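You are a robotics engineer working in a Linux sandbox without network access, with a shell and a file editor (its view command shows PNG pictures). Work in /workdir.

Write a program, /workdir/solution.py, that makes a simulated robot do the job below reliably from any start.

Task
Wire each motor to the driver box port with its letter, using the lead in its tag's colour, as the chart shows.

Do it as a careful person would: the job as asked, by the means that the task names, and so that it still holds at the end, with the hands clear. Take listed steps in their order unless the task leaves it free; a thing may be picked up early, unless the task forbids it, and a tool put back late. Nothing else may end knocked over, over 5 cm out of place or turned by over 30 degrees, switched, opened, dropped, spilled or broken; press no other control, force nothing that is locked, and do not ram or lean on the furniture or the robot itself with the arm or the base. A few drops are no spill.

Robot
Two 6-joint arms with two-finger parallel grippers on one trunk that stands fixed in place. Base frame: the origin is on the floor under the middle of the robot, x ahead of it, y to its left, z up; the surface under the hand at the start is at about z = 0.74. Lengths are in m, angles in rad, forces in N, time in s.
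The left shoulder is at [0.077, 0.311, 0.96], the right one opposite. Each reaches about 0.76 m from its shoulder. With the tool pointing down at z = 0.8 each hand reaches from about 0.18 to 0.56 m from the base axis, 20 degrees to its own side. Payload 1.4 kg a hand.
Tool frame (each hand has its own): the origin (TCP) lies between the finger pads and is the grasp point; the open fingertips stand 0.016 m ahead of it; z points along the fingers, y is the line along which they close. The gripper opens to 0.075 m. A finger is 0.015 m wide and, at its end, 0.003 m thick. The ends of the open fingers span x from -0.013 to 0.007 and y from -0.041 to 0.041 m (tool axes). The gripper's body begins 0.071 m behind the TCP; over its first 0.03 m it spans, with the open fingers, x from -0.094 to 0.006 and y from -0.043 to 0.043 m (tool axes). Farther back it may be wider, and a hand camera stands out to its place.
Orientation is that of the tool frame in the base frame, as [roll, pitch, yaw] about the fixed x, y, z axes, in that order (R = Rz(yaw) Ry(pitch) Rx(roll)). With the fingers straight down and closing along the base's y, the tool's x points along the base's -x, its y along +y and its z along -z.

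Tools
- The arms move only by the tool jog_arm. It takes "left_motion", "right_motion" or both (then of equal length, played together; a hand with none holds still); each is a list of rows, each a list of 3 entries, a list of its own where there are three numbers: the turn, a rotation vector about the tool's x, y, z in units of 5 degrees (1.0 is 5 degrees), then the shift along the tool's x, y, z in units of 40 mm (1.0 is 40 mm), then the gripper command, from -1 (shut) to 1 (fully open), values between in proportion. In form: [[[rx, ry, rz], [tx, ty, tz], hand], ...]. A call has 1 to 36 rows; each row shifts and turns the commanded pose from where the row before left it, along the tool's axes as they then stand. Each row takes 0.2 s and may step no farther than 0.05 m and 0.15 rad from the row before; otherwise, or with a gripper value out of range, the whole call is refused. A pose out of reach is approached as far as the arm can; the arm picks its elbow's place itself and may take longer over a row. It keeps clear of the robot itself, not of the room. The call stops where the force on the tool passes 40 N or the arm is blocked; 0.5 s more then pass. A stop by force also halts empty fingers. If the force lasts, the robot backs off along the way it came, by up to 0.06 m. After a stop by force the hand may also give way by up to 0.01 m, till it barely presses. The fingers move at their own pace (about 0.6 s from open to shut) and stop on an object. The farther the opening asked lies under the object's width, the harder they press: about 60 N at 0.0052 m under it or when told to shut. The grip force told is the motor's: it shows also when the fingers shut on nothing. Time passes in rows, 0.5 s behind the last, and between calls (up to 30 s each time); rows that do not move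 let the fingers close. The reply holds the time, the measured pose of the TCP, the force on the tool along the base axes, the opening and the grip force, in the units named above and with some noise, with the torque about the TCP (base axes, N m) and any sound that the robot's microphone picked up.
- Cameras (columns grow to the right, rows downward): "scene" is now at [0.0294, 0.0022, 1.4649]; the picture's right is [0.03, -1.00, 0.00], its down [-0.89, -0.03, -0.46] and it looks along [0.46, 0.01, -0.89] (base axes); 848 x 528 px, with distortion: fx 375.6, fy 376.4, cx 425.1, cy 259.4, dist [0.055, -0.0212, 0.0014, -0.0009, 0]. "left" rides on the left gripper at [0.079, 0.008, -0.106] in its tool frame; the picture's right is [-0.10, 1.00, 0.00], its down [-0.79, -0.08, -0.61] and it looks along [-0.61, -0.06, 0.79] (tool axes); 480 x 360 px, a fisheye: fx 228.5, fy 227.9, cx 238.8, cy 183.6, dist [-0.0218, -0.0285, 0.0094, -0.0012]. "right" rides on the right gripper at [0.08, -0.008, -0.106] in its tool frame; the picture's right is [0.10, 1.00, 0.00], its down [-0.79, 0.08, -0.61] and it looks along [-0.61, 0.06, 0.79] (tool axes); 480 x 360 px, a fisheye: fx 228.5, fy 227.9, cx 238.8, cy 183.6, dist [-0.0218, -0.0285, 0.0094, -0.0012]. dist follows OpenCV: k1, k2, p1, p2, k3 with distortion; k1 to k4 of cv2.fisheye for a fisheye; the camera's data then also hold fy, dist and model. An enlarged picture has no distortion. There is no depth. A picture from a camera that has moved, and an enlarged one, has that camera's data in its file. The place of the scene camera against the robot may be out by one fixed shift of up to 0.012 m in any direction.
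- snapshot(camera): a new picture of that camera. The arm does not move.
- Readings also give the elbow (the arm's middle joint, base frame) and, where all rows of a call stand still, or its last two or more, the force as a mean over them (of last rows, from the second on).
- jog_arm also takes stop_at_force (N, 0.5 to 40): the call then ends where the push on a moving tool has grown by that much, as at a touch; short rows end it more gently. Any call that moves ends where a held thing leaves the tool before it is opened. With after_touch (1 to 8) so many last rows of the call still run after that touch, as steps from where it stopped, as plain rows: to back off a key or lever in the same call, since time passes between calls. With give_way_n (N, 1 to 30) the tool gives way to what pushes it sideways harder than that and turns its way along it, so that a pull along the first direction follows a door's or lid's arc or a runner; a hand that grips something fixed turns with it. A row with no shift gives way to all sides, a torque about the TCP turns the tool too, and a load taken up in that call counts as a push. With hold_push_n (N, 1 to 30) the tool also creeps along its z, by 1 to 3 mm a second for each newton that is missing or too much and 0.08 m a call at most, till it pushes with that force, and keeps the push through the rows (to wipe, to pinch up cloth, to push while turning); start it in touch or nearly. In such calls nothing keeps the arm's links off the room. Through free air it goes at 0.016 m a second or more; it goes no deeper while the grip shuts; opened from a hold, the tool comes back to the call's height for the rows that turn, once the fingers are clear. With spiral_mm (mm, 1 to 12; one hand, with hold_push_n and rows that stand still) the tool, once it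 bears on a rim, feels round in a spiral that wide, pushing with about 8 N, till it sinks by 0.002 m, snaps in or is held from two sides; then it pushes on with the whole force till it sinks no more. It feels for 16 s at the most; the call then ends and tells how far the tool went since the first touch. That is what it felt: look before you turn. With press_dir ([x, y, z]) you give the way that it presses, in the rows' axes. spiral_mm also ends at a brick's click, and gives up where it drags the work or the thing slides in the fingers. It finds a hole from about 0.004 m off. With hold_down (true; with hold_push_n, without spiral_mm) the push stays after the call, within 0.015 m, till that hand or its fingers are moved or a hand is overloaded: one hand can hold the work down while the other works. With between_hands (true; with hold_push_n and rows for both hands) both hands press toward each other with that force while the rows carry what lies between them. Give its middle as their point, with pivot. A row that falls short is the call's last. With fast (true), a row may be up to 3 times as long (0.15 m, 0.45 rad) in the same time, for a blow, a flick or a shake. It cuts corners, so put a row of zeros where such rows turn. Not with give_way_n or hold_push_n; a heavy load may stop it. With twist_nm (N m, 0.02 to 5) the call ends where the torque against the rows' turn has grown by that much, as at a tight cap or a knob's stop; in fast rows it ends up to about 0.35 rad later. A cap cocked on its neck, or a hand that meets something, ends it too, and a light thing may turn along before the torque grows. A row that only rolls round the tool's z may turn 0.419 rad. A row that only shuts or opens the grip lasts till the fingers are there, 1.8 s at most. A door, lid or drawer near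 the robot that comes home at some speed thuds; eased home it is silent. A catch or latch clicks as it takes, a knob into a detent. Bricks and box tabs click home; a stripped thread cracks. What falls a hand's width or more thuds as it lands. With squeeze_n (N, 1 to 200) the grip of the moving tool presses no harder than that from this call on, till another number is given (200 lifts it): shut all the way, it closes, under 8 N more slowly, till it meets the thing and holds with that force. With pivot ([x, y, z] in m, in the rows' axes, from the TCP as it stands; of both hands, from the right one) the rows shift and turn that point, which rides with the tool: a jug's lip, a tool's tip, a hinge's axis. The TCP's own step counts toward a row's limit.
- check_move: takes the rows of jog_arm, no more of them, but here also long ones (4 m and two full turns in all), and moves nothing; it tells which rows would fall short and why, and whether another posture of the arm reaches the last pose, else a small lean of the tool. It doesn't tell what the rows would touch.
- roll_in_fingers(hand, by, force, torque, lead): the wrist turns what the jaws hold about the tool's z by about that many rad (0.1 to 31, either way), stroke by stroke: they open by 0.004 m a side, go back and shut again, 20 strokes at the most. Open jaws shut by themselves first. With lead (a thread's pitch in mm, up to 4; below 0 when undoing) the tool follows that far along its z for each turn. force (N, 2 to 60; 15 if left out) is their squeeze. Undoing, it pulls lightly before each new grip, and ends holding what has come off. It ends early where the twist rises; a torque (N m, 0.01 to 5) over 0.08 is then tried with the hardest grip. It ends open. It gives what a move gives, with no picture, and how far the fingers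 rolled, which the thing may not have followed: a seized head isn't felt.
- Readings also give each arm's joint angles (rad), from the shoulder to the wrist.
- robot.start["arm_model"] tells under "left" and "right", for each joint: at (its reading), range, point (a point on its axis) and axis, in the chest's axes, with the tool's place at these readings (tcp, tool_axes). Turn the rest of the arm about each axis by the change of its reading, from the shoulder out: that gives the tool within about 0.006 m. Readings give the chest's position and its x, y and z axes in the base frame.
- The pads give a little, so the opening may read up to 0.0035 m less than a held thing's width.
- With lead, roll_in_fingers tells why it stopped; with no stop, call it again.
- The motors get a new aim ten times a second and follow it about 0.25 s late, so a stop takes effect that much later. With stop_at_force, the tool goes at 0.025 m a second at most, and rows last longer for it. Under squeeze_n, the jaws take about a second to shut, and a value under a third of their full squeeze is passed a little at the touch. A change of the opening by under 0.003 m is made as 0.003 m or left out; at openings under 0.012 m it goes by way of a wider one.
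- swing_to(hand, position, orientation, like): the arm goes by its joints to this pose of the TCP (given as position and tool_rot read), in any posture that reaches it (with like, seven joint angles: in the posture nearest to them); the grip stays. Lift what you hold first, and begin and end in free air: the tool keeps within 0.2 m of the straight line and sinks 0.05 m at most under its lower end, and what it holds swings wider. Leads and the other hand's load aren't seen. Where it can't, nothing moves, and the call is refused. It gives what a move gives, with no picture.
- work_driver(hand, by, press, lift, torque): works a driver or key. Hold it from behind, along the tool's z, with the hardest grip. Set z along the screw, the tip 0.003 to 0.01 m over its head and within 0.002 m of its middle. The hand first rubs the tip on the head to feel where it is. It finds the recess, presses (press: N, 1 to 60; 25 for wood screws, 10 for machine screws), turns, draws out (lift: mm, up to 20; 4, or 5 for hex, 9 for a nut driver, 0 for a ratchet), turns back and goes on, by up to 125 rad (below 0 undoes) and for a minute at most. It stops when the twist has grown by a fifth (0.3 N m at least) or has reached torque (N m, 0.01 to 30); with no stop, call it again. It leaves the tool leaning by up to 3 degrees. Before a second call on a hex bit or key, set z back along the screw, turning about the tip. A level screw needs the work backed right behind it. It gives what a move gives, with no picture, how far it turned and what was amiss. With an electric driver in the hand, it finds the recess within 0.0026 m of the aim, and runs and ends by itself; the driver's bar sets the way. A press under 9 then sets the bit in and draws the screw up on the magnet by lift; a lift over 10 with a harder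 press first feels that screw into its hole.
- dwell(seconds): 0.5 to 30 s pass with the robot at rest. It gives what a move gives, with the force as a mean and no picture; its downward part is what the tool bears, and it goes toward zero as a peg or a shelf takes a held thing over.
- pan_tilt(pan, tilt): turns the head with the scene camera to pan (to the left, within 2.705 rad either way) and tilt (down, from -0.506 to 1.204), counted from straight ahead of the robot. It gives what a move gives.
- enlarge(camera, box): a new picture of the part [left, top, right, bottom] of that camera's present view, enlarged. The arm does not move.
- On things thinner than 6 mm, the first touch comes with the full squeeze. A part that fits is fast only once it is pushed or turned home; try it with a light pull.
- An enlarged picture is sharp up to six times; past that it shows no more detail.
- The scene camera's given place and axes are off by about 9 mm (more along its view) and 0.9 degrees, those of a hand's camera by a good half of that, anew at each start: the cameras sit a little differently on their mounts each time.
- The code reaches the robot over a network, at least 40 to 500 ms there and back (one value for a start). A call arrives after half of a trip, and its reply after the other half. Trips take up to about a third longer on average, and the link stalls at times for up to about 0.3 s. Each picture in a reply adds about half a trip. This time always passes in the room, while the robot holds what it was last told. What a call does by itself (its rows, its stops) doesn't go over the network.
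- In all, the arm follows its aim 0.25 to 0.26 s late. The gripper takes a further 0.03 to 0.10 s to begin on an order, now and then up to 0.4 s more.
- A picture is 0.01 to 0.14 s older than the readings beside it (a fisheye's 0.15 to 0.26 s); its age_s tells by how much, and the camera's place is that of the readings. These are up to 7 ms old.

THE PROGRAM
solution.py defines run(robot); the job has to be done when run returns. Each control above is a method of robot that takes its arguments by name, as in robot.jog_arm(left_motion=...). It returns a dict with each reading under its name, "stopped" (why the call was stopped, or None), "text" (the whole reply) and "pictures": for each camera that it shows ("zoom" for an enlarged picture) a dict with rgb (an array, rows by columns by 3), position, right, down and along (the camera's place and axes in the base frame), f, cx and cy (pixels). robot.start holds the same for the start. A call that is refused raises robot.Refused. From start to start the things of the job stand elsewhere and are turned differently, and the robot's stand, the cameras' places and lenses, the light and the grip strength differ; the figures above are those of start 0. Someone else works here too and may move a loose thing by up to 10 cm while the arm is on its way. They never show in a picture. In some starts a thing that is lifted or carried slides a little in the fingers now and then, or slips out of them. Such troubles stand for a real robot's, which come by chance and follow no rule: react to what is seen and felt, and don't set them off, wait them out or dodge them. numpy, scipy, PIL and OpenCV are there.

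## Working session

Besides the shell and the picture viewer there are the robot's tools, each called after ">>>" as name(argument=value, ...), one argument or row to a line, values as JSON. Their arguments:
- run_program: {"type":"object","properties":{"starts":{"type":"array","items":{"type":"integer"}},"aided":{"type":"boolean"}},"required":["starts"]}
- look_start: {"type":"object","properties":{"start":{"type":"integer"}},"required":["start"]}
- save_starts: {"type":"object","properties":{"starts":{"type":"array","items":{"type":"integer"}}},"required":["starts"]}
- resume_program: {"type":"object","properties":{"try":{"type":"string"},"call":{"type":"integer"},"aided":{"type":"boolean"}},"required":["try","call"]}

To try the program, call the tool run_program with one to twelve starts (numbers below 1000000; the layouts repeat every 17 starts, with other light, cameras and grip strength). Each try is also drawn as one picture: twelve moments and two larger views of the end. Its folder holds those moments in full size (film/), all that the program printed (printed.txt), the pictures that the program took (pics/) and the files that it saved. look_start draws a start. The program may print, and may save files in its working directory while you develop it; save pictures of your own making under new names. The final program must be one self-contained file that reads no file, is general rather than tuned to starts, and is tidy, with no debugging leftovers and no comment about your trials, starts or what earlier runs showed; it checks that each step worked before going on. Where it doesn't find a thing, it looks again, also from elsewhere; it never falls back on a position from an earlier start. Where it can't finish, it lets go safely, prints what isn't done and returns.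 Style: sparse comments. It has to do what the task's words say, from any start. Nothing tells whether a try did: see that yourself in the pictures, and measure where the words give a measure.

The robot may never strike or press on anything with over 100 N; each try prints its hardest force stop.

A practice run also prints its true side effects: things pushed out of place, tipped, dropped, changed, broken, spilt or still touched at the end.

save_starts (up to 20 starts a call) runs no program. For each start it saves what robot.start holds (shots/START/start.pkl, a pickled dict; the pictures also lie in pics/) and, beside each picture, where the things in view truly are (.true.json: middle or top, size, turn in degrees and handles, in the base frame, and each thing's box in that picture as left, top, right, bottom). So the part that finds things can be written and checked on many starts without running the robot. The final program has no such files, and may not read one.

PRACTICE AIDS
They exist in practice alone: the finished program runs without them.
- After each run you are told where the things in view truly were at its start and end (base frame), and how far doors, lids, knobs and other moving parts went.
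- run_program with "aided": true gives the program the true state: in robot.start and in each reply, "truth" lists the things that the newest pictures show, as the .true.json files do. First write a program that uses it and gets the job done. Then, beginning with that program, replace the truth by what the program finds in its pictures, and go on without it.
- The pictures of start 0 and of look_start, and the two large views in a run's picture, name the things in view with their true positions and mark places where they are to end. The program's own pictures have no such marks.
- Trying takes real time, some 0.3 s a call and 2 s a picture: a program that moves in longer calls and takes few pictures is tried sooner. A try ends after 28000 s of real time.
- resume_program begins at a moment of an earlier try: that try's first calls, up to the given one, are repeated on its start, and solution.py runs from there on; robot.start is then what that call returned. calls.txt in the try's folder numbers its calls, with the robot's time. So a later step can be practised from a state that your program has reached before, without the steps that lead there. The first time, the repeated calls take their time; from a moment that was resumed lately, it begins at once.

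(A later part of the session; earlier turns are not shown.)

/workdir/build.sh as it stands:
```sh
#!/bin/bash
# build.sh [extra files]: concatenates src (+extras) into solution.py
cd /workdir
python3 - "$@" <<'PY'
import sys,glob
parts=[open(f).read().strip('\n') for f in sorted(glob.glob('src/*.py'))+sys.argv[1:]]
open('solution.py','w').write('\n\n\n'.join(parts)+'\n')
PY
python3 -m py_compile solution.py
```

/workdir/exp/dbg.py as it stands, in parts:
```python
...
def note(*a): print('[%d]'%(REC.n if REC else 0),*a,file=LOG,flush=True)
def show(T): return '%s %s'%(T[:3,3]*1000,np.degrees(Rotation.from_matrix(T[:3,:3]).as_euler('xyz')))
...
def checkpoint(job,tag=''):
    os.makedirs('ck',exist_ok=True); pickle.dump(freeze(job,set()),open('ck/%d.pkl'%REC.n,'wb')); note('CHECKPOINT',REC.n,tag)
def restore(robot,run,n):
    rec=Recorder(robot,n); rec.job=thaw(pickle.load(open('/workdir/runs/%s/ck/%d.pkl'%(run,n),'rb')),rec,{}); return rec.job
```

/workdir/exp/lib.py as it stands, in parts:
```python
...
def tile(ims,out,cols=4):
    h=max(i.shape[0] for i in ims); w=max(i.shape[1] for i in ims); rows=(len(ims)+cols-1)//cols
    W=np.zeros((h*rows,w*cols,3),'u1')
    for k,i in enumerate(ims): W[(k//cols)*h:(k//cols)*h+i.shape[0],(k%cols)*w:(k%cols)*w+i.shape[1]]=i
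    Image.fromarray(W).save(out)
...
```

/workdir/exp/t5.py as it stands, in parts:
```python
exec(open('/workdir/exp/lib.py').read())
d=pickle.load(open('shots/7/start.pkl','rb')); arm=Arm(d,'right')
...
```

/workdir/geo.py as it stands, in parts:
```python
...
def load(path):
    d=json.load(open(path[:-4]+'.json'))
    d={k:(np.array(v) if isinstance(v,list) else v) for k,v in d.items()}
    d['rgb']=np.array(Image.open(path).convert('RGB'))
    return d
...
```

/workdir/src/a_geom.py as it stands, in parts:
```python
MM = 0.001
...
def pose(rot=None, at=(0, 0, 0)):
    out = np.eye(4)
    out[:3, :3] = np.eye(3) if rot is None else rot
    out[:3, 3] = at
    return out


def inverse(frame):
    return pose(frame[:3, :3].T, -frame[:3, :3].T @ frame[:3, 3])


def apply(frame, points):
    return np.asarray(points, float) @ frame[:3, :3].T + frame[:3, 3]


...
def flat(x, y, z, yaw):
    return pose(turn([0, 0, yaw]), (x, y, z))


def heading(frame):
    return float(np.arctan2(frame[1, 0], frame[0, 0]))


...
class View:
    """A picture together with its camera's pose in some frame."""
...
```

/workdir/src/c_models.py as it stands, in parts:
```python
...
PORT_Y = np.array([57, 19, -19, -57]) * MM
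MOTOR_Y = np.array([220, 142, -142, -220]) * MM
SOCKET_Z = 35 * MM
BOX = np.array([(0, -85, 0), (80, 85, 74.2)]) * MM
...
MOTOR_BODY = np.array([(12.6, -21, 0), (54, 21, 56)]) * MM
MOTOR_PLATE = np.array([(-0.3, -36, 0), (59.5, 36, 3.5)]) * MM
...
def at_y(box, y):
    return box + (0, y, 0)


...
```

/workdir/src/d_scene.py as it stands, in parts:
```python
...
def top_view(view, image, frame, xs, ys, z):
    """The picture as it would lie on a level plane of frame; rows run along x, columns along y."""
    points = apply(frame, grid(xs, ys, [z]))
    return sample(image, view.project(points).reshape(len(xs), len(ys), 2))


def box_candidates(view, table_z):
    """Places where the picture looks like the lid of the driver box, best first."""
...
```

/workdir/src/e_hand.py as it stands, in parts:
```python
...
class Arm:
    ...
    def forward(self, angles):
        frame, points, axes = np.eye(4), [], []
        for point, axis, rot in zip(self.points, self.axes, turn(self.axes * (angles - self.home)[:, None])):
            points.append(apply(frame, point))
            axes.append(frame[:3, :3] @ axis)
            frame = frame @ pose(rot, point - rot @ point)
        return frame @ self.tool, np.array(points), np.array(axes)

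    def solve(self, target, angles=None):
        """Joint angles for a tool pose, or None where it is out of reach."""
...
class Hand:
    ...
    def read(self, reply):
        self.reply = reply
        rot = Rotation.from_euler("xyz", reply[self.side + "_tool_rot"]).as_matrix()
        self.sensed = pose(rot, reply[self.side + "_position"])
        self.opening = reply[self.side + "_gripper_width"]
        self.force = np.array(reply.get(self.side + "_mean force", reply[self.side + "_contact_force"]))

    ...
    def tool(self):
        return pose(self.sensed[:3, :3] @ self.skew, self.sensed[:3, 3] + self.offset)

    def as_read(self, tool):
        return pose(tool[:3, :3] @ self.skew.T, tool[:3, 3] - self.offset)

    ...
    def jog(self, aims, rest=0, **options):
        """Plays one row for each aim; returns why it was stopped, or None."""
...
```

```bash
cd /workdir; ls shots/0 shots/0/pics; ls runs runs/007_start3; cat geo.py mont.py; python3 -c "
import json
d=json.load(open('shots/0/pics/000_scene.true.json'))
print(json.dumps(d)[:3000])"
```

```text
shots/0:
pics
start.pkl

shots/0/pics:
000_left.json
000_left.png
000_left.true.json
000_right.json
000_right.png
000_right.true.json
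000_scene.json
000_scene.png
000_scene.true.json
runs:
002_start7
003_start7
004_start7
005_start7
006_start7
007_start0
007_start1
007_start10
007_start14
007_start15
007_start2
007_start3
007_start4
007_start5
007_start6
007_start8
007_start9
008_start7
009_start7
010_start7
011_start7
012_start7
013_start7
014_start7

runs/007_start3:
calls.txt
film
film.png
pics
printed.txt
solution.py
truth.pkl
import json, numpy as np, cv2
from PIL import Image
def load(path):
    d=json.load(open(path[:-4]+'.json'))
    d={k:(np.array(v) if isinstance(v,list) else v) for k,v in d.items()}
    d['rgb']=np.array(Image.open(path).convert('RGB'))
    return d
def ray(p,u,v):
    x=(u-p['cx'])/p['f']; y=(v-p['cy'])/p.get('fy',p['f'])
    if p.get('model')=='radial':
        x,y=cv2.undistortPoints(np.array([[[x,y]]]),np.eye(3),p['dist'])[0,0]
    elif p.get('model')=='fisheye':
        x,y=cv2.fisheye.undistortPoints(np.array([[[x,y]]]),np.eye(3),p['dist'])[0,0]
    return p['along']+x*p['right']+y*p['down']
def onz(p,u,v,z):
    d=ray(p,u,v); return p['position']+d*(z-p['position'][2])/d[2]
def onx(p,u,v,x):
    d=ray(p,u,v); return p['position']+d*(x-p['position'][0])/d[0]
import sys
from PIL import Image, ImageDraw
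def mont(files,out,cols=2,w=None,crop=None):
    ims=[Image.open(f).convert('RGB') for f in files]
    if crop: ims=[i.crop(crop) for i in ims]
    w=w or max(i.width for i in ims)
    ims=[i.resize((w,int(i.height*w/i.width)),Image.LANCZOS) for i in ims]
    h=max(i.height for i in ims)
    rows=(len(ims)+cols-1)//cols
    W=Image.new('RGB',(w*cols,h*rows))
    for k,(i,f) in enumerate(zip(ims,files)):
        ImageDraw.Draw(i).text((2,2),f.split('/')[-1],fill=(255,255,0))
        W.paste(i,((k%cols)*w,(k//cols)*h))
    W.save(out)
if __name__=='__main__':
    a=sys.argv[1:]
    crop=None
    if a[0].startswith('crop='):
        crop=[int(x) for x in a[0][5:].split(',')]; a=a[1:]
    mont(a[3:],a[0],int(a[1]),int(a[2]),crop)
{"time_s": 0.0, "things": [{"name": "red lead", "centre": [0.499, -0.289, 0.743], "corners": [[0.442, -0.311, 0.742], [0.573, -0.323, 0.746], [0.584, -0.264, 0.746], [0.44, -0.265, 0.742]], "top_z": 0.746, "box": [541, 215, 572, 256]}, {"name": "red plug", "centre": [0.603, -0.268, 0.746], "size": [0.016, 0.013, 0.042], "yaw": -101.0, "tilt": 90, "foot_top_z": [0.74, 0.753]}, {"name": "red plug", "centre": [0.591, -0.327, 0.746], "size": [0.016, 0.013, 0.042], "yaw": -101.0, "tilt": 90, "foot_top_z": [0.74, 0.753]}, {"name": "yellow lead", "centre": [0.294, 0.44, 0.743], "corners": [[0.363, 0.389, 0.746], [0.379, 0.446, 0.746], [0.242, 0.476, 0.742], [0.23, 0.432, 0.742]], "top_z": 0.746, "box": [180, 266, 243, 340]}, {"name": "yellow plug", "centre": [0.398, 0.441, 0.746], "size": [0.016, 0.013, 0.042], "yaw": -106.0, "tilt": 90, "foot_top_z": [0.74, 0.753], "box": [213, 249, 229, 268]}, {"name": "yellow plug", "centre": [0.381, 0.383, 0.746], "size": [0.016, 0.013, 0.042], "yaw": -106.0, "tilt": 90, "foot_top_z": [0.74, 0.753], "box": [239, 256, 255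, 276]}, {"name": "green lead", "centre": [0.346, -0.424, 0.743], "corners": [[0.294, -0.459, 0.742], [0.43, -0.438, 0.746], [0.418, -0.379, 0.746], [0.289, -0.41, 0.742]], "top_z": 0.746, "box": [609, 256, 657, 323]}, {"name": "green plug", "centre": [0.449, -0.434, 0.746], "size": [0.016, 0.013, 0.042], "yaw": -79.0, "tilt": 90, "foot_top_z": [0.74, 0.753], "box": [620, 239, 634, 257]}, {"name": "green plug", "centre": [0.437, -0.376, 0.746], "size": [0.016, 0.013, 0.042], "yaw": -79.0, "tilt": 90, "foot_top_z": [0.74, 0.753]}, {"name": "blue lead", "centre": [0.473, 0.343, 0.743], "corners": [[0.532, 0.28, 0.746], [0.559, 0.334, 0.746], [0.423, 0.387, 0.742], [0.41, 0.351, 0.742]], "top_z": 0.746, "box": [250, 198, 309, 257]}, {"name": "blue plug", "centre": [0.549, 0.272, 0.746], "size": [0.016, 0.013, 0.042], "yaw": -116.0, "tilt": 90, "foot_top_z": [0.74, 0.753], "box": [307, 195, 321, 210]}, {"name": "blue plug", "centre": [0.576, 0.326, 0.746], "size": [0.016, 0.013, 0.042], "yaw": -116.0, "tilt": 90, "foot_top_z": [0.74, 0.753], "box": [285, 185, 299, 199]}]}
```

```bash
cd /workdir; python3 mont.py crop=170,60,680,340 tmp/all_a.png 3 660 shots/{0,1,2,3,4,5,6,7,8}/pics/000_scene.png; python3 mont.py crop=170,60,680,340 tmp/all_b.png 3 660 shots/{9,10,11,12,13,14,15,16}/pics/000_scene.png
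```

```text
(no output)
```

```bash
cd /workdir; cat > exp/layouts.py <<'E'
exec(open('/workdir/exp/lib.py').read())
COL={'red':(220,0,0),'yellow':(200,170,0),'green':(0,160,0),'blue':(0,60,230)}
ims=[]
for s in range(17):
    things={}
    for cam in ('scene','left','right'):
        for t in json.load(open(f'/workdir/shots/{s}/pics/000_{cam}.true.json'))['things']:
            things[(t['name'],tuple(t.get('centre',[0])))]=t
    im=np.full((330,640,3),255,'u1')
    def P(x,y): return (int(320-y*500),int(330-(x-0.15)*500))
    for x in np.arange(0.2,0.81,0.1): cv2.line(im,P(x,-1),P(x,1),(225,225,225)); cv2.putText(im,'%.1f'%x,(0,P(x,0)[1]),0,0.35,(0,0,0))
    for y in np.arange(-0.6,0.61,0.1): cv2.line(im,P(0,y),P(1,y),(225,225,225) if abs(y)>.01 else (150,150,150))
    for (n,_),t in things.items():
        c=n.split()[0]
        if n.endswith('lead'):
            cv2.polylines(im,[np.array([P(*p[:2]) for p in t['corners']])],True,COL[c])
        elif n.endswith('plug'):
            T=flat(*t['centre'],np.radians(t['yaw']+90))
            cv2.fillPoly(im,[np.array([P(*p[:2]) for p in apply(T,[(-.021,-.008,0),(.013,-.008,0),(.021,0,0),(.013,.008,0),(-.021,.008,0)])])],COL[c])
        else:
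            if s==0: print(t)
            if 'centre' in t: cv2.circle(im,P(*t['centre'][:2]),3,(0,0,0)); cv2.putText(im,n[:8],P(*t['centre'][:2]),0,0.3,(0,0,0))
    cv2.putText(im,str(s),(30,20),0,0.6,(0,0,0)); cv2.rectangle(im,(0,0),(639,329),(0,0,0))
    ims.append(im)
tile(ims[:9],'/workdir/tmp/lay_a.png',3); tile(ims[9:],'/workdir/tmp/lay_b.png',3)
E
python3 exp/layouts.py; ls runs/007_start3/pics runs/007_start3/film; cat runs/007_start3/calls.txt
```

```text
runs/007_start3/film:
00_0s.png
01_0s.png
02_0s.png
03_5s.png
04_5s.png
05_5s.png
06_5s.png
07_5s.png
08_5s.png
09_8s.png
10_8s.png
11_8s.png

runs/007_start3/pics:
000_left.json
000_left.png
000_right.json
000_right.png
000_scene.json
000_scene.png
004_scene.json
004_scene.png
005_zoom.json
005_zoom.png
006_zoom.json
006_zoom.png
007_zoom.json
007_zoom.png
1 1.8 s jog_arm
2 3.5 s jog_arm
3 5.0 s pan_tilt
4 5.3 s snapshot
5 6.0 s enlarge
6 6.5 s enlarge
7 7.2 s enlarge
```

View /workdir/tmp/all_a.png

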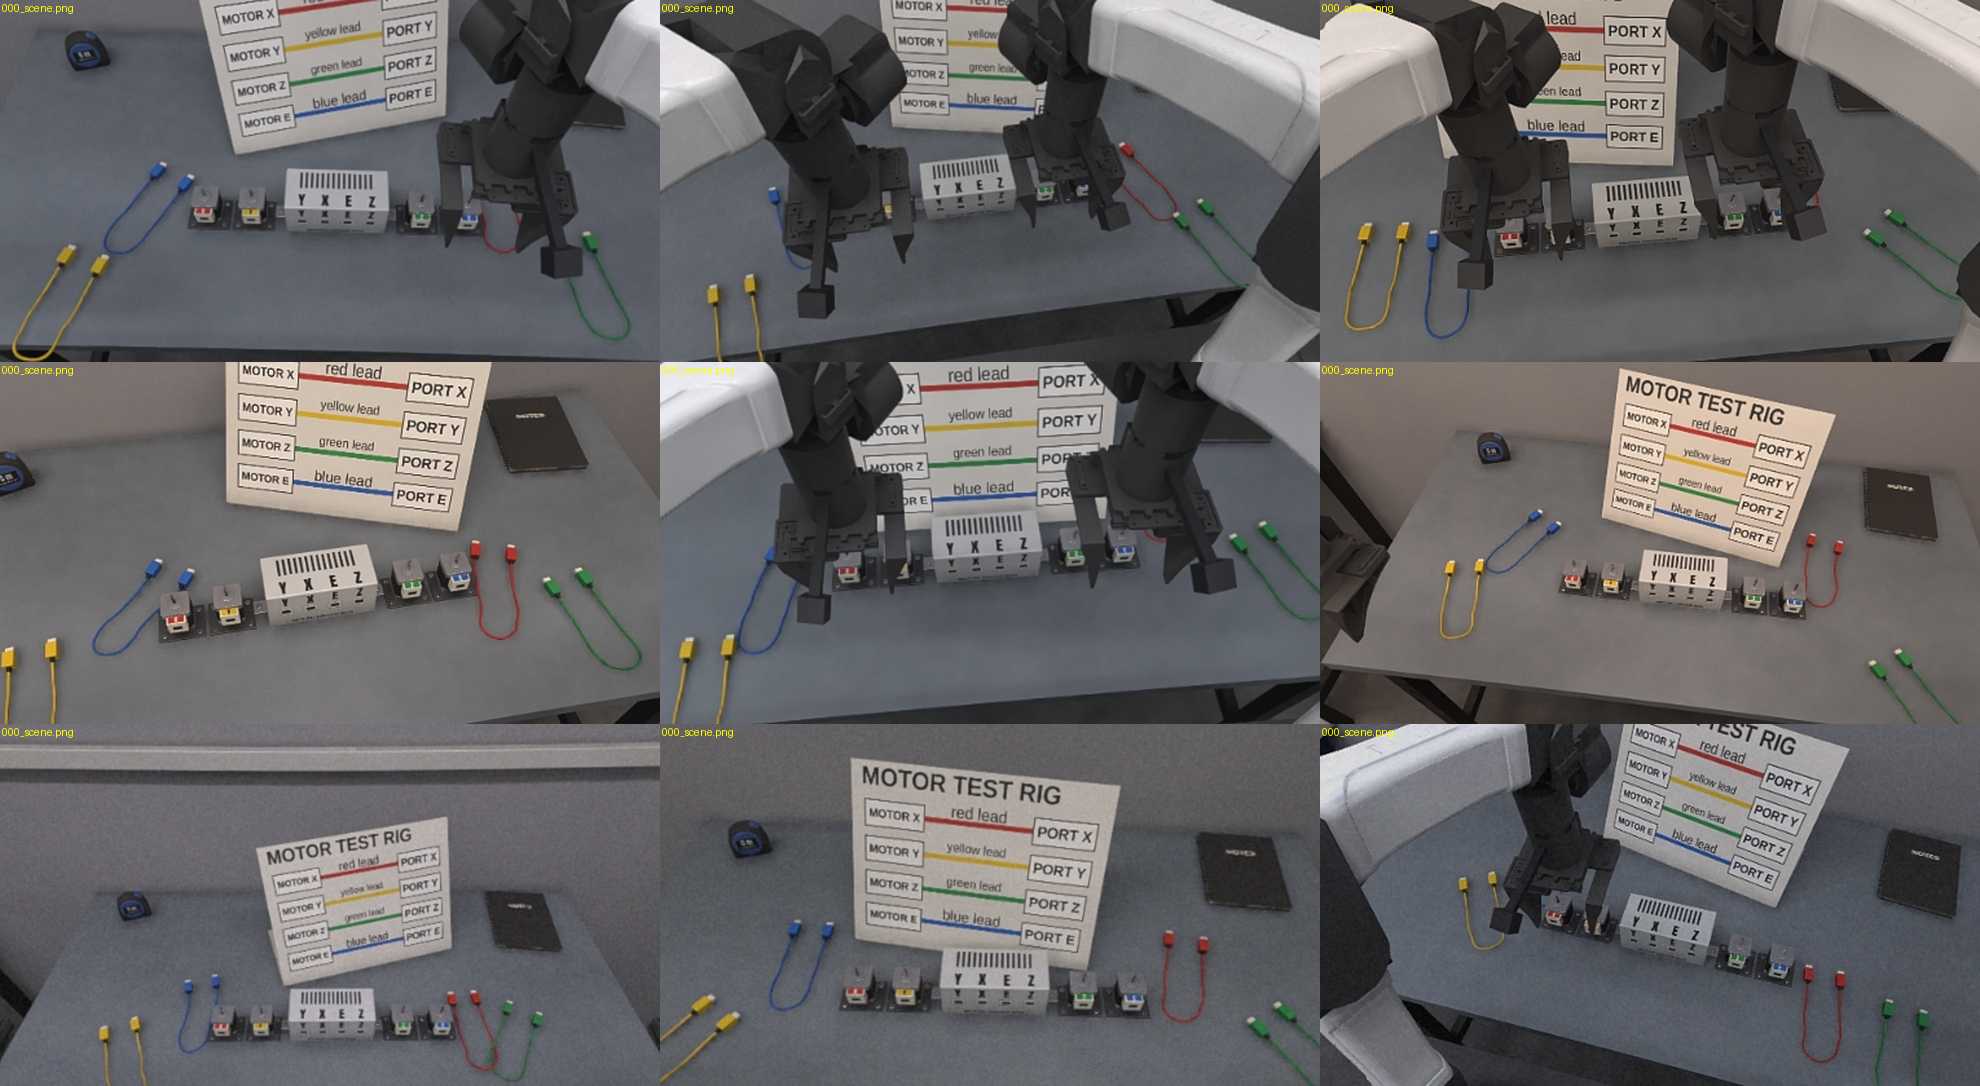

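View /workdir/tmp/lay_a.png

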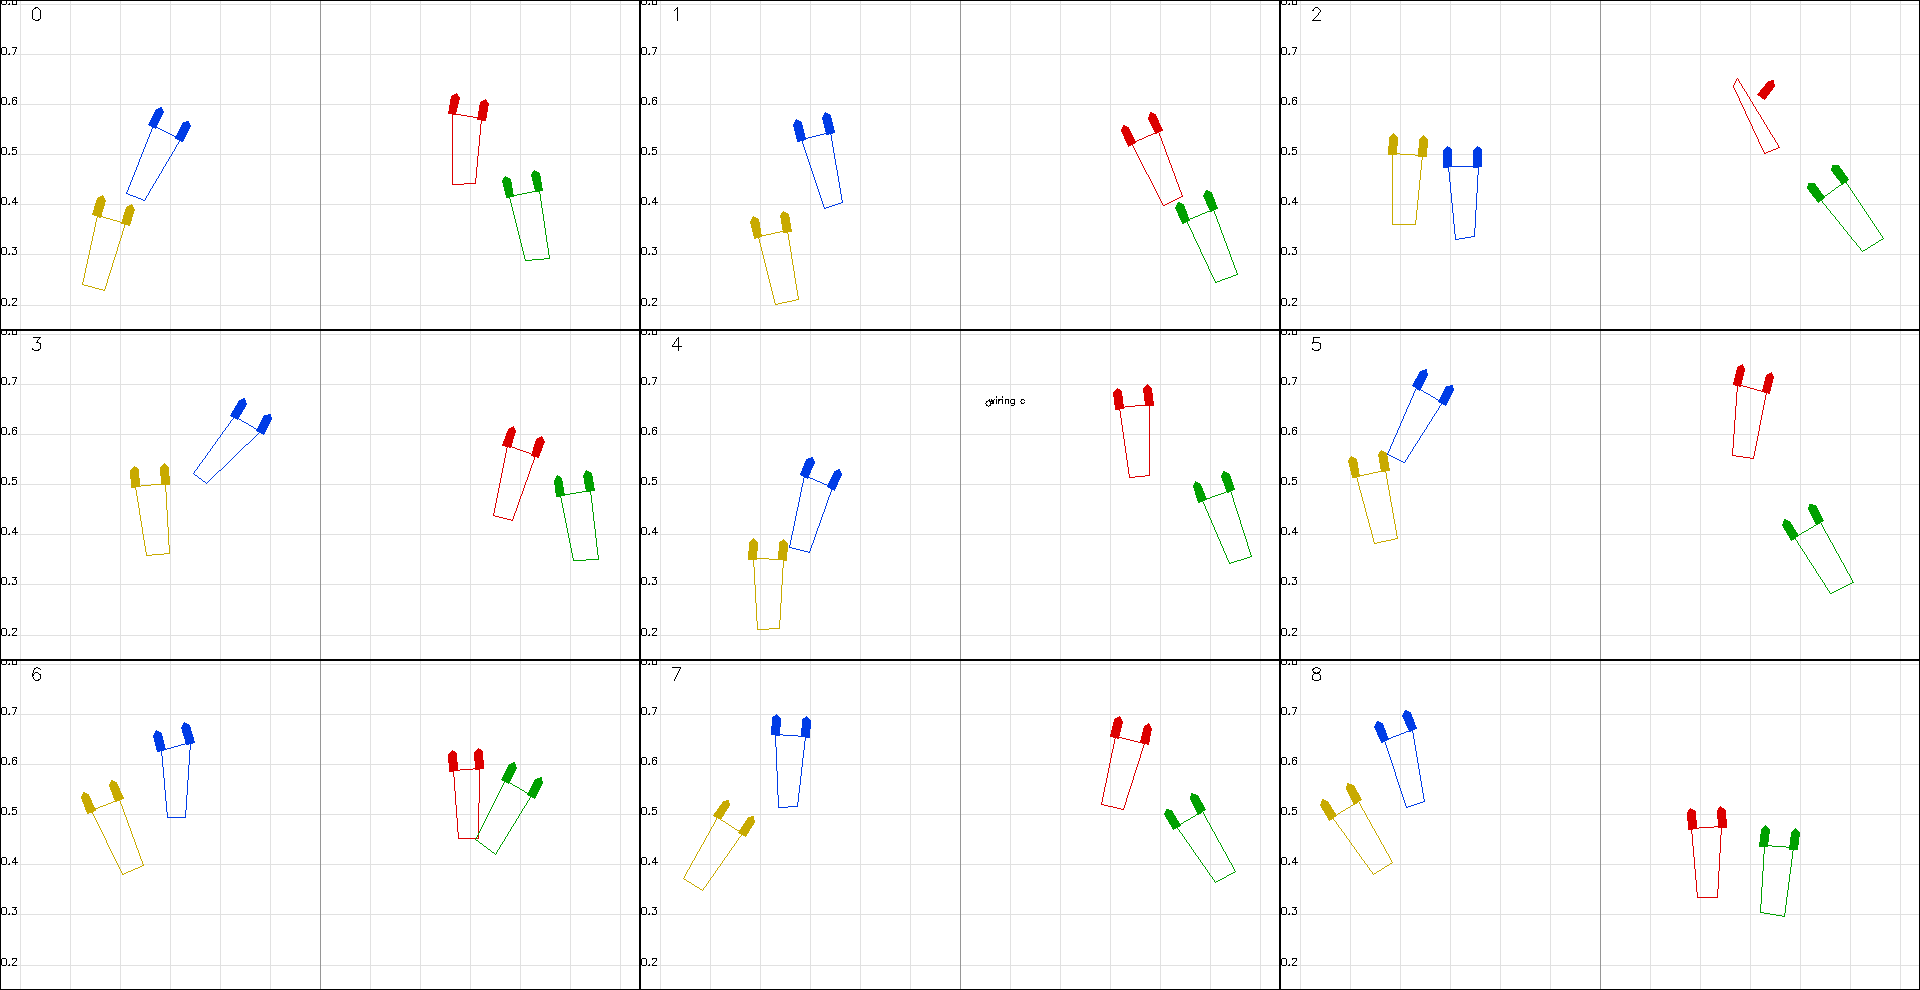

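```bash
cd /workdir; python3 - <<'E'
import pickle
t=pickle.load(open('runs/007_start3/truth.pkl','rb'))
print(type(t)); print(str(t)[:1500])
E
cat exp/t5.py; cat runs/007_start3/solution.py | tail -20
```

```text
<class 'list'>
[{'name': 'red lead', 'centre': [0.491, -0.382, 0.743], 'corners': [[0.559, -0.431, 0.746], [0.579, -0.374, 0.746], [0.438, -0.346, 0.742], [0.429, -0.384, 0.742]], 'top_z': 0.746}, {'name': 'red plug', 'centre': [0.597, -0.38, 0.746], 'size': [0.016, 0.013, 0.042], 'yaw': -109.0, 'tilt': 90, 'foot_top_z': [0.74, 0.753]}, {'name': 'red plug', 'centre': [0.577, -0.437, 0.746], 'size': [0.016, 0.013, 0.042], 'yaw': -109.0, 'tilt': 90, 'foot_top_z': [0.74, 0.753]}, {'name': 'yellow lead', 'centre': [0.421, 0.331, 0.743], 'corners': [[0.364, 0.301, 0.742], [0.503, 0.309, 0.746], [0.498, 0.369, 0.746], [0.359, 0.347, 0.742]], 'top_z': 0.746}, {'name': 'yellow plug', 'centre': [0.517, 0.37, 0.746], 'size': [0.016, 0.013, 0.042], 'yaw': -85.0, 'tilt': 90, 'foot_top_z': [0.74, 0.753]}, {'name': 'yellow plug', 'centre': [0.522, 0.31, 0.746], 'size': [0.016, 0.013, 0.042], 'yaw': -85.0, 'tilt': 90, 'foot_top_z': [0.74, 0.753]}, {'name': 'green lead', 'centre': [0.406, -0.524, 0.743], 'corners': [[0.352, -0.557, 0.742], [0.489, -0.54, 0.746], [0.479, -0.481, 0.746], [0.349, -0.507, 0.742]], 'top_z': 0.746}, {'name': 'green plug', 'centre': [0.508, -0.537, 0.746], 'size': [0.016, 0.013, 0.042], 'yaw': -81.0, 'tilt': 90, 'foot_top_z': [0.74, 0.753]}, {'name': 'green plug', 'centre': [0.498, -0.478, 0.746], 'size': [0.016, 0.013, 0.042], 'yaw': -81.0, 'tilt': 90, 'foot_top_z': [0.74, 0.753]}, {'name': 'blue lead', 'centre': [0.562, 0.197, 0.743], 'corners': [[0.607, 0.119, 0.746], [0.637, 
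exec(open('/workdir/exp/lib.py').read())
d=pickle.load(open('shots/7/start.pkl','rb')); arm=Arm(d,'right')
np.set_printoptions(precision=3)
for run,ns in (('014_start7',(66,67,68,73)),):
    R=[x for x in replies(run) if x[1]=='jog_arm']
    for i,(n,name,kw,r,aims) in enumerate(R):
        if n in ns:
            S=sensed_of(R[i-1 if r['stopped'] else i][3],'right'); q=arm.solve(S); qc=arm.solve(aims['right'],q)
            print(run,n,qc-q,np.array(gap(S,aims['right'])),r['stopped'],r['time_s']-R[i-1][3]['time_s'])
        frame = slide_model(view, parts, np.eye(4), 14 * MM)
        frame = pose(at=apply(frame, APEX) - APEX)
        fit = fit_model([view], lambda eye: parts, frame, [0.01] * 3 + [0.002] * 3, stages=(4, 3, 2, 1.4, 1, 1))
        if fit.share > 0.7:
            self.camera = inverse(fit.frame) @ self.camera
        return fit.share > 0.7


import pickle
def run(robot):
    H={s:Hand(robot,s) for s in ('left','right')}
    for h in H.values(): h.move(pose(leaning(0,0.3),(0.2,h.sign*0.55,1.0)),speed=0.3)
    robot.pan_tilt(pan=0,tilt=1.03)
    r=robot.snapshot(camera='scene'); v=View(r['pictures']['scene'])
    pickle.dump(r.get('truth'),open('truth.pkl','wb'))
    for y0,y1 in ((0.6,0.15),(0.25,-0.25),(-0.15,-0.6)):
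        robot.enlarge(camera='scene',box=pixel_box(v,grid((0.25,0.75),(y0,y1),[0.74])))
    T={}
    for t in r['truth']:
        print(t)
```

```bash
cd /workdir; cat > exp/tops.py <<'E'
exec(open('/workdir/exp/lib.py').read())
ims=[]
for s in range(17):
    import os
    p=f'/workdir/runs/007_start{s}/pics/004_scene.png'
    if not os.path.exists(p): p=f'/workdir/shots/{s}/pics/000_scene.png'
    v=View(geo.load(p))
    rig=box_candidates(v,0.74)[0]
    xs=np.arange(0.36,-0.27,-0.002); ys=np.arange(0.62,-0.62,-0.002)
    im=np.clip(top_view(v,v.rgb,rig,xs,ys,0.003)*1.2,0,255).astype('u1').copy()
    def P(x,y): return (int((0.62-y)/0.002),int((0.36-x)/0.002))
    for b in [BOX]+[at_y(MOTOR_PLATE,y) for y in MOTOR_Y]+[at_y(MOTOR_BODY,y) for y in MOTOR_Y]:
        cv2.rectangle(im,P(*b[0,:2]),P(*b[1,:2]),(255,0,255))
    cv2.putText(im,'%d  rig %.3f %.3f %.1f'%(s,*rig[:2,3],np.degrees(heading(rig))),(5,15),0,0.5,(255,255,0))
    ims.append(im)
tile(ims[:9],'/workdir/tmp/top_a.png',3); tile(ims[9:],'/workdir/tmp/top_b.png',3)
E
python3 exp/tops.py
```

```text
(no output)
```

View /workdir/tmp/top_a.png

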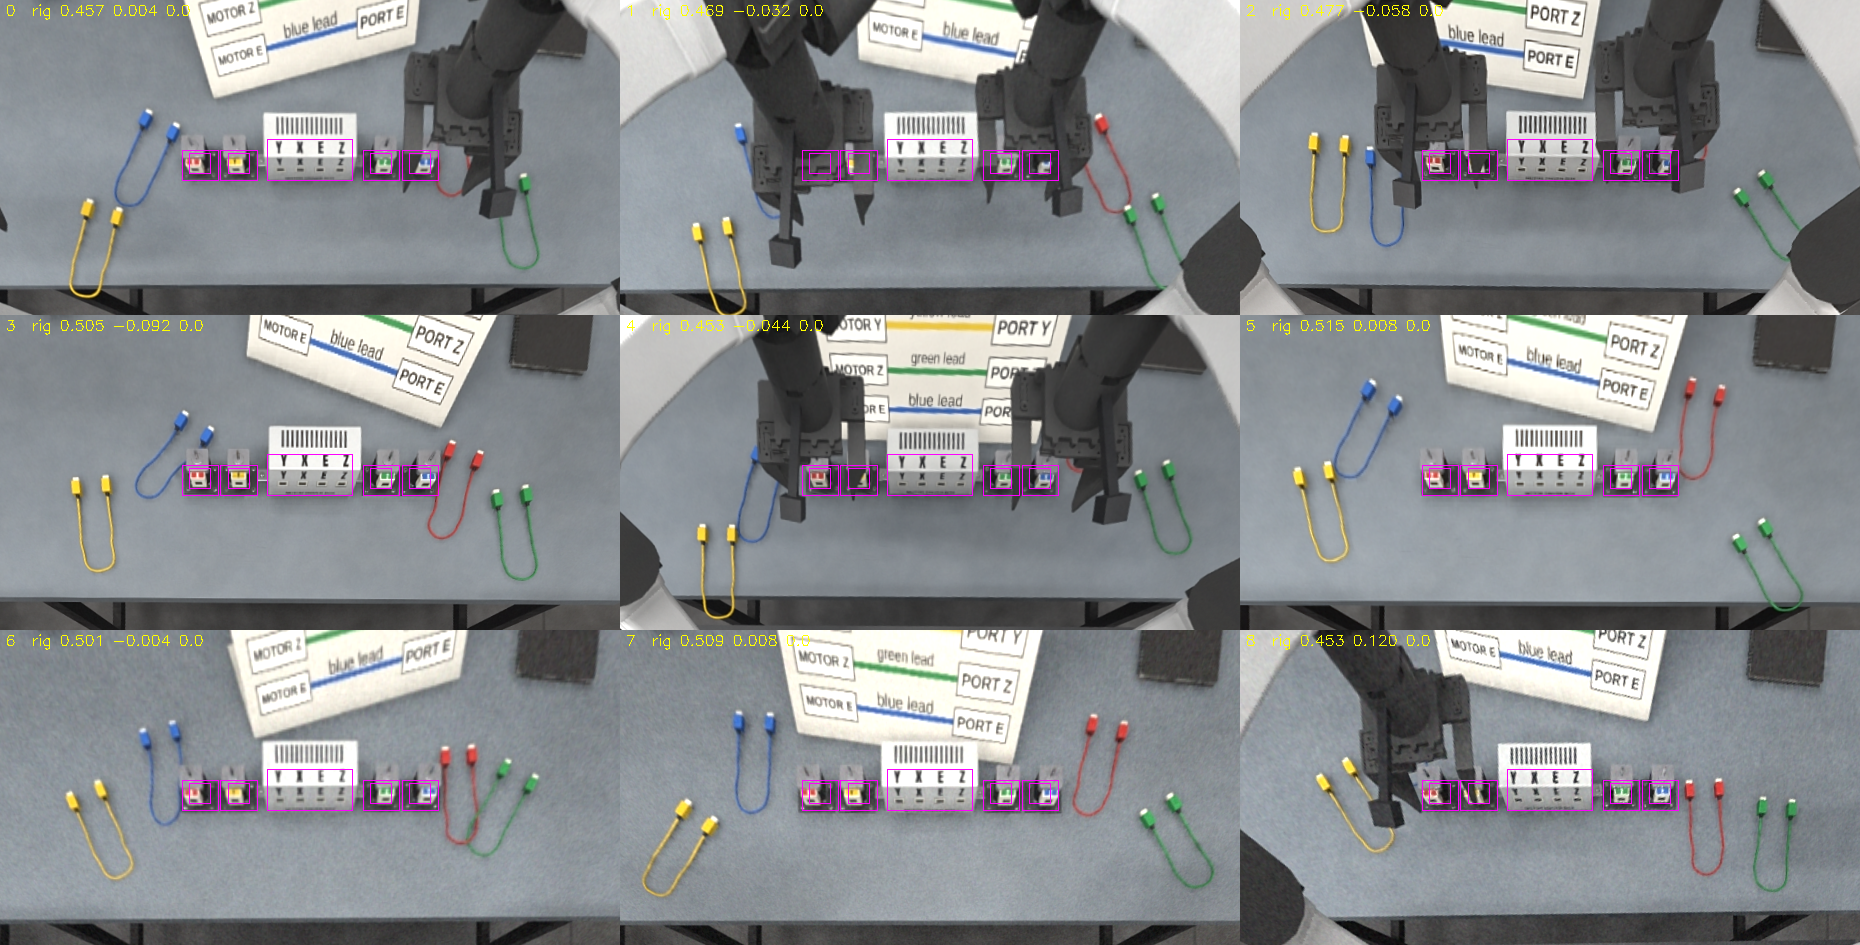

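View /workdir/tmp/top_b.png

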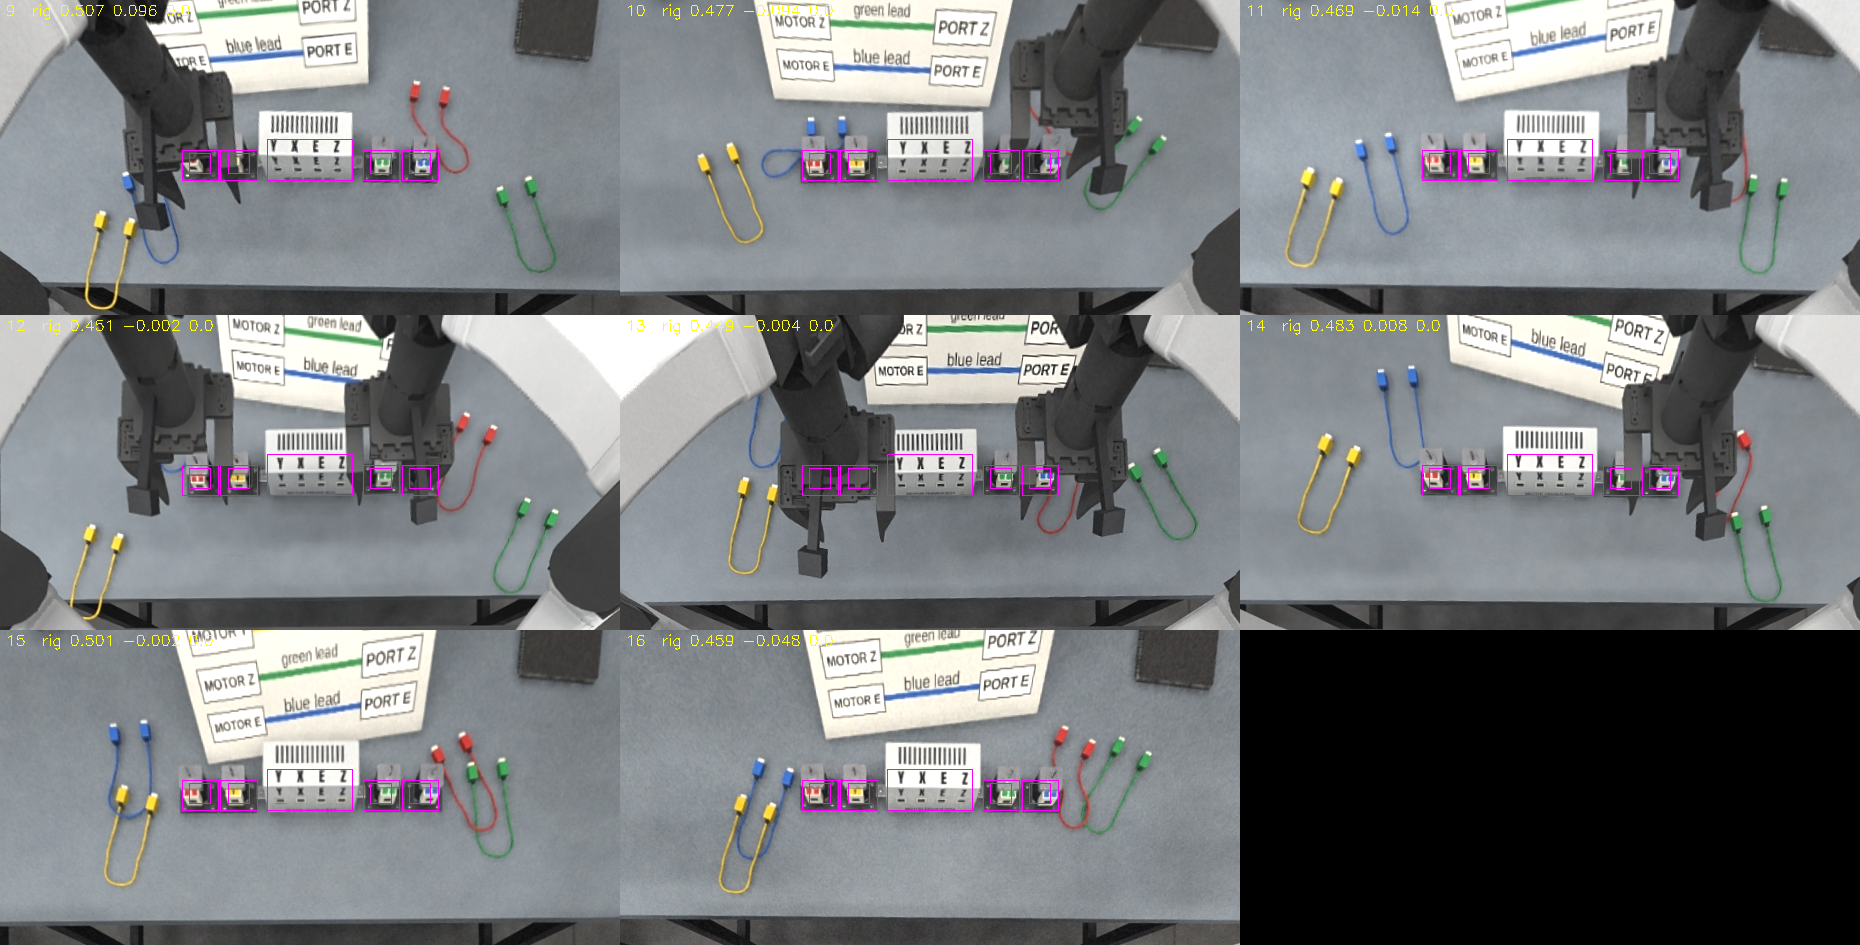

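```bash
cd /workdir; ls runs/009_start7/film runs/013_start7/film runs/009_start7/p | head -70; python3 mont.py tmp/f9.png 3 640 runs/009_start7/film/{04,06,07,08,09,11}*.png
```

```text
runs/009_start7/film:
00_0s.png
01_12s.png
02_17s.png
03_30s.png
04_41s.png
05_46s.png
06_56s.png
07_63s.png
08_75s.png
09_88s.png
10_93s.png
11_103s.png

runs/009_start7/p:
0004_scene.jpg
0005_scene.jpg
0006_scene.jpg
0008_right.jpg
0010_right.jpg
0011_right.jpg
0013_right.jpg
0018_right.jpg
0023_right.jpg
0026_right.jpg
0028_right.jpg
0029_right.jpg
0034_right.jpg
0038_right.jpg

runs/013_start7/film:
00_39s.png
01_44s.png
02_44s.png
03_50s.png
04_50s.png
05_56s.png
06_56s.png
07_63s.png
08_63s.png
09_68s.png
10_68s.png
11_69s.png
```

View /workdir/tmp/f9.png

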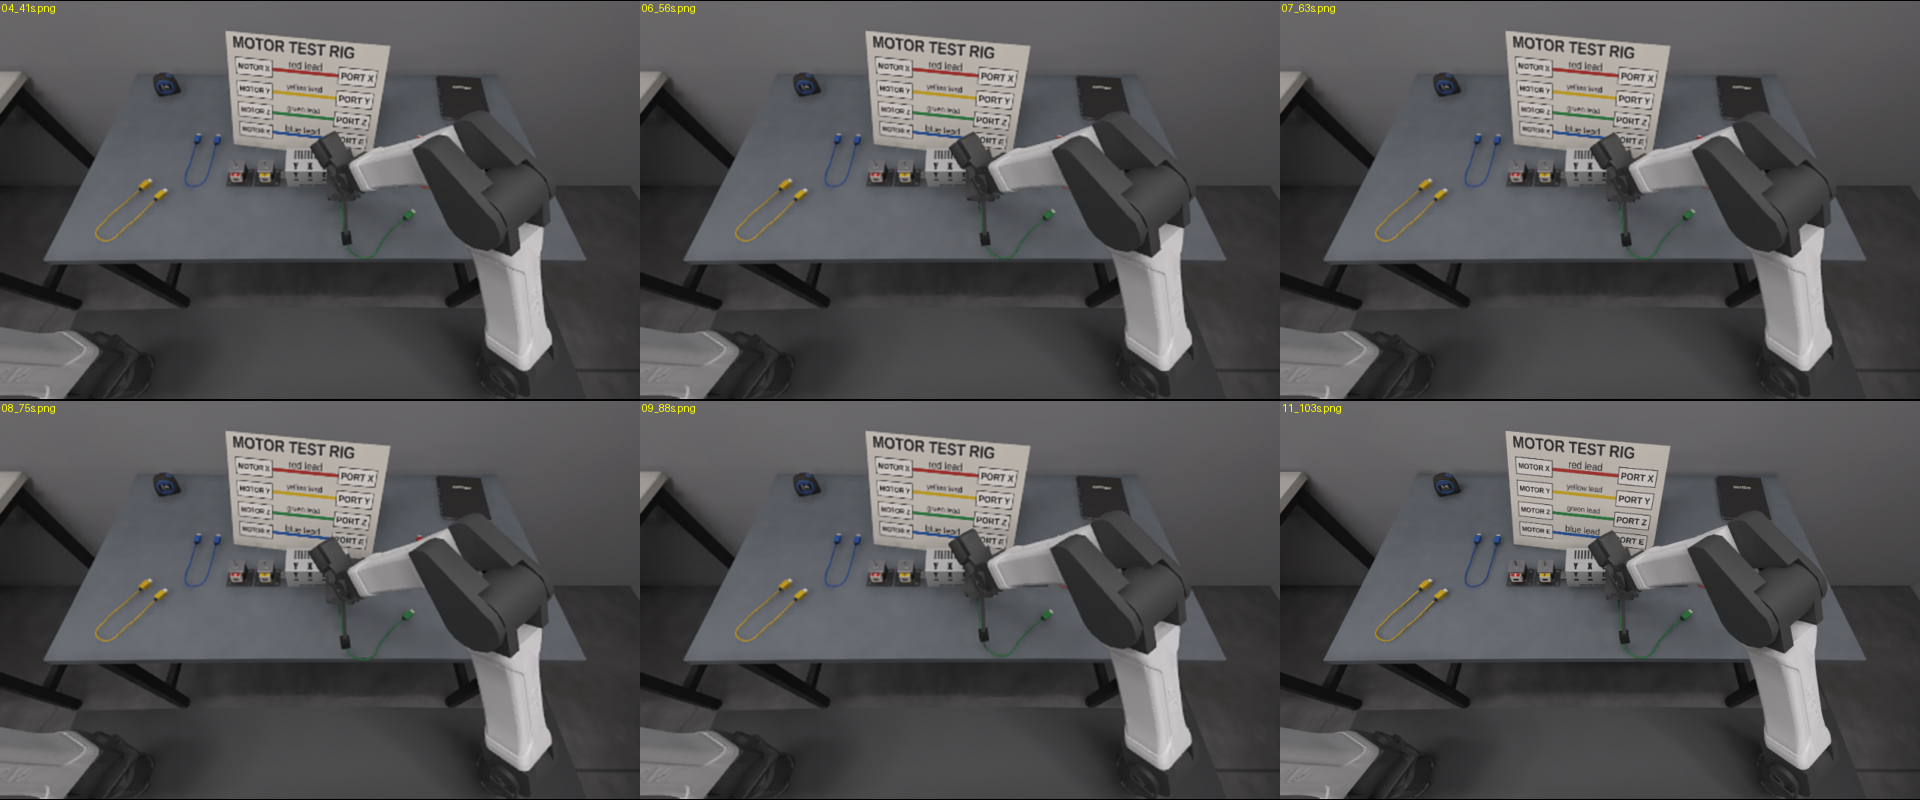

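```bash
cd /workdir
cat > exp/e10.py <<'E'
K=np.array([80,80,80,10,10,10.])
def loaded(h,tool,force,point):
    q=h.arm.solve(h.as_read(tool)); T,P,A=h.arm.forward(q)
    tau=np.cross(A,point-h.offset-P)@force
    return h.arm.forward(q+tau/K)[0]
def run(robot):
    J=restore(robot,'009_start7',38); h=J.hands['right']; y=PORT_Y[3]; colour='green'
    seat=J.rig@pose(at=(-13*MM,y,SOCKET_Z))
    def at(back,dy=0,dz=0): return seat@pose(at=(-back,dy,dz))@inverse(h.held)
    def now(): return inverse(seat)@h.tool@h.held
    def rep(tag): note(tag,show(now()),h.reply['time_s'],h.reply.get('heard'))
    lag=np.zeros(3)
    def L(goal,F,Fz=0): return pose(at=lag)@loaded(h,goal,np.array([F,0,Fz]),apply(goal@h.held,(0.021,0,0)))
    def go(goal,g=0.7):
        nonlocal lag
        h.jog([L(goal,0)]); lag=lag+g*(goal[:3,3]-h.tool[:3,3])
    for dy,dz in ((0,0),(2,0),(-2,0),(0,2),(0,-2),(3,0),(0,3),(-3,0),(0,-3),(2,2),(-2,-2),(2,-2),(-2,2)):
        dy*=MM; dz*=MM
        note('TRIAL',dy*1000,dz*1000)
        h.jog([L(at(0.016,dy,dz),0),L(at(0.022,dy,dz),0)])
        go(at(0.016,dy,dz)); go(at(0.012,dy,dz)); go(at(0.009,dy,dz)); rep(' before')
        goal=at(0.005,dy,dz)
        h.jog([L(goal,0),L(goal,1.2),L(goal,2.0)]); rep(' touch')
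        n=14
        rows=[L(at(0.005,dy+r*np.cos(k*1.05),dz+r*np.sin(k*1.05)),2.0) for k,r in enumerate(np.linspace(3,8,n)*MM)]+[L(goal,2.0)]
        h.jog(rows); rep(' spiral')
        h.jog([L(goal,f) for f in (4,7,10)]); rep(' 10 N')
        h.jog([L(goal,f) for f in (7,4,2,0)]); rep(' relaxed')
    checkpoint(J)
E
./build.sh exp/dbg.py exp/job1.py exp/e10.py
```

```text
(no output)
```

>>> resume_program(
  try="009_start7",
  call=38,
)

```text
start 7: the program ran to its end; ended at 185 s after 104 calls; force stops 0; side effects: rig green lead is still touched; picture: runs/015_start7/film.png
truly, at the start (base frame, m): red lead middle [0.573, -0.321, 0.743]; red plug middle [0.676, -0.314, 0.746], turned -103.0 degrees; red plug middle [0.663, -0.373, 0.746], turned -103.0 degrees; yellow lead middle [0.412, 0.503, 0.743]; yellow plug middle [0.512, 0.474, 0.746], turned -123.0 degrees; yellow plug middle [0.479, 0.424, 0.746], turned -123.0 degrees; green lead middle [0.424, -0.5, 0.743]; green plug middle [0.524, -0.474, 0.746], turned -59.0 degrees; green plug middle [0.493, -0.423, 0.746], turned -59.0 degrees; blue lead middle [0.58, 0.343, 0.743]; blue plug middle [0.677, 0.308, 0.746], turned -93.0 degrees; blue plug middle [0.681, 0.368, 0.746], turned -93.0 degrees
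truly, at the end (base frame, m): red lead middle [0.573, -0.321, 0.743]; yellow lead middle [0.412, 0.503, 0.743]; yellow plug middle [0.512, 0.474, 0.746], turned -123.0 degrees; yellow plug middle [0.479, 0.424, 0.746], turned -123.0 degrees; green lead middle [0.374, -0.105, 0.752]; green plug middle [0.418, -0.228, 0.746], turned -143.0 degrees; green plug middle [0.49, -0.057, 0.777], turned -91.0 degrees; blue lead middle [0.58, 0.343, 0.743]; blue plug middle [0.677, 0.308, 0.746], turned -93.0 degrees; blue plug middle [0.681, 0.368, 0.746], turned -93.0 degrees; wiring chart middle [0.728, 0.034, 0.873], turned -98.0 degrees
```

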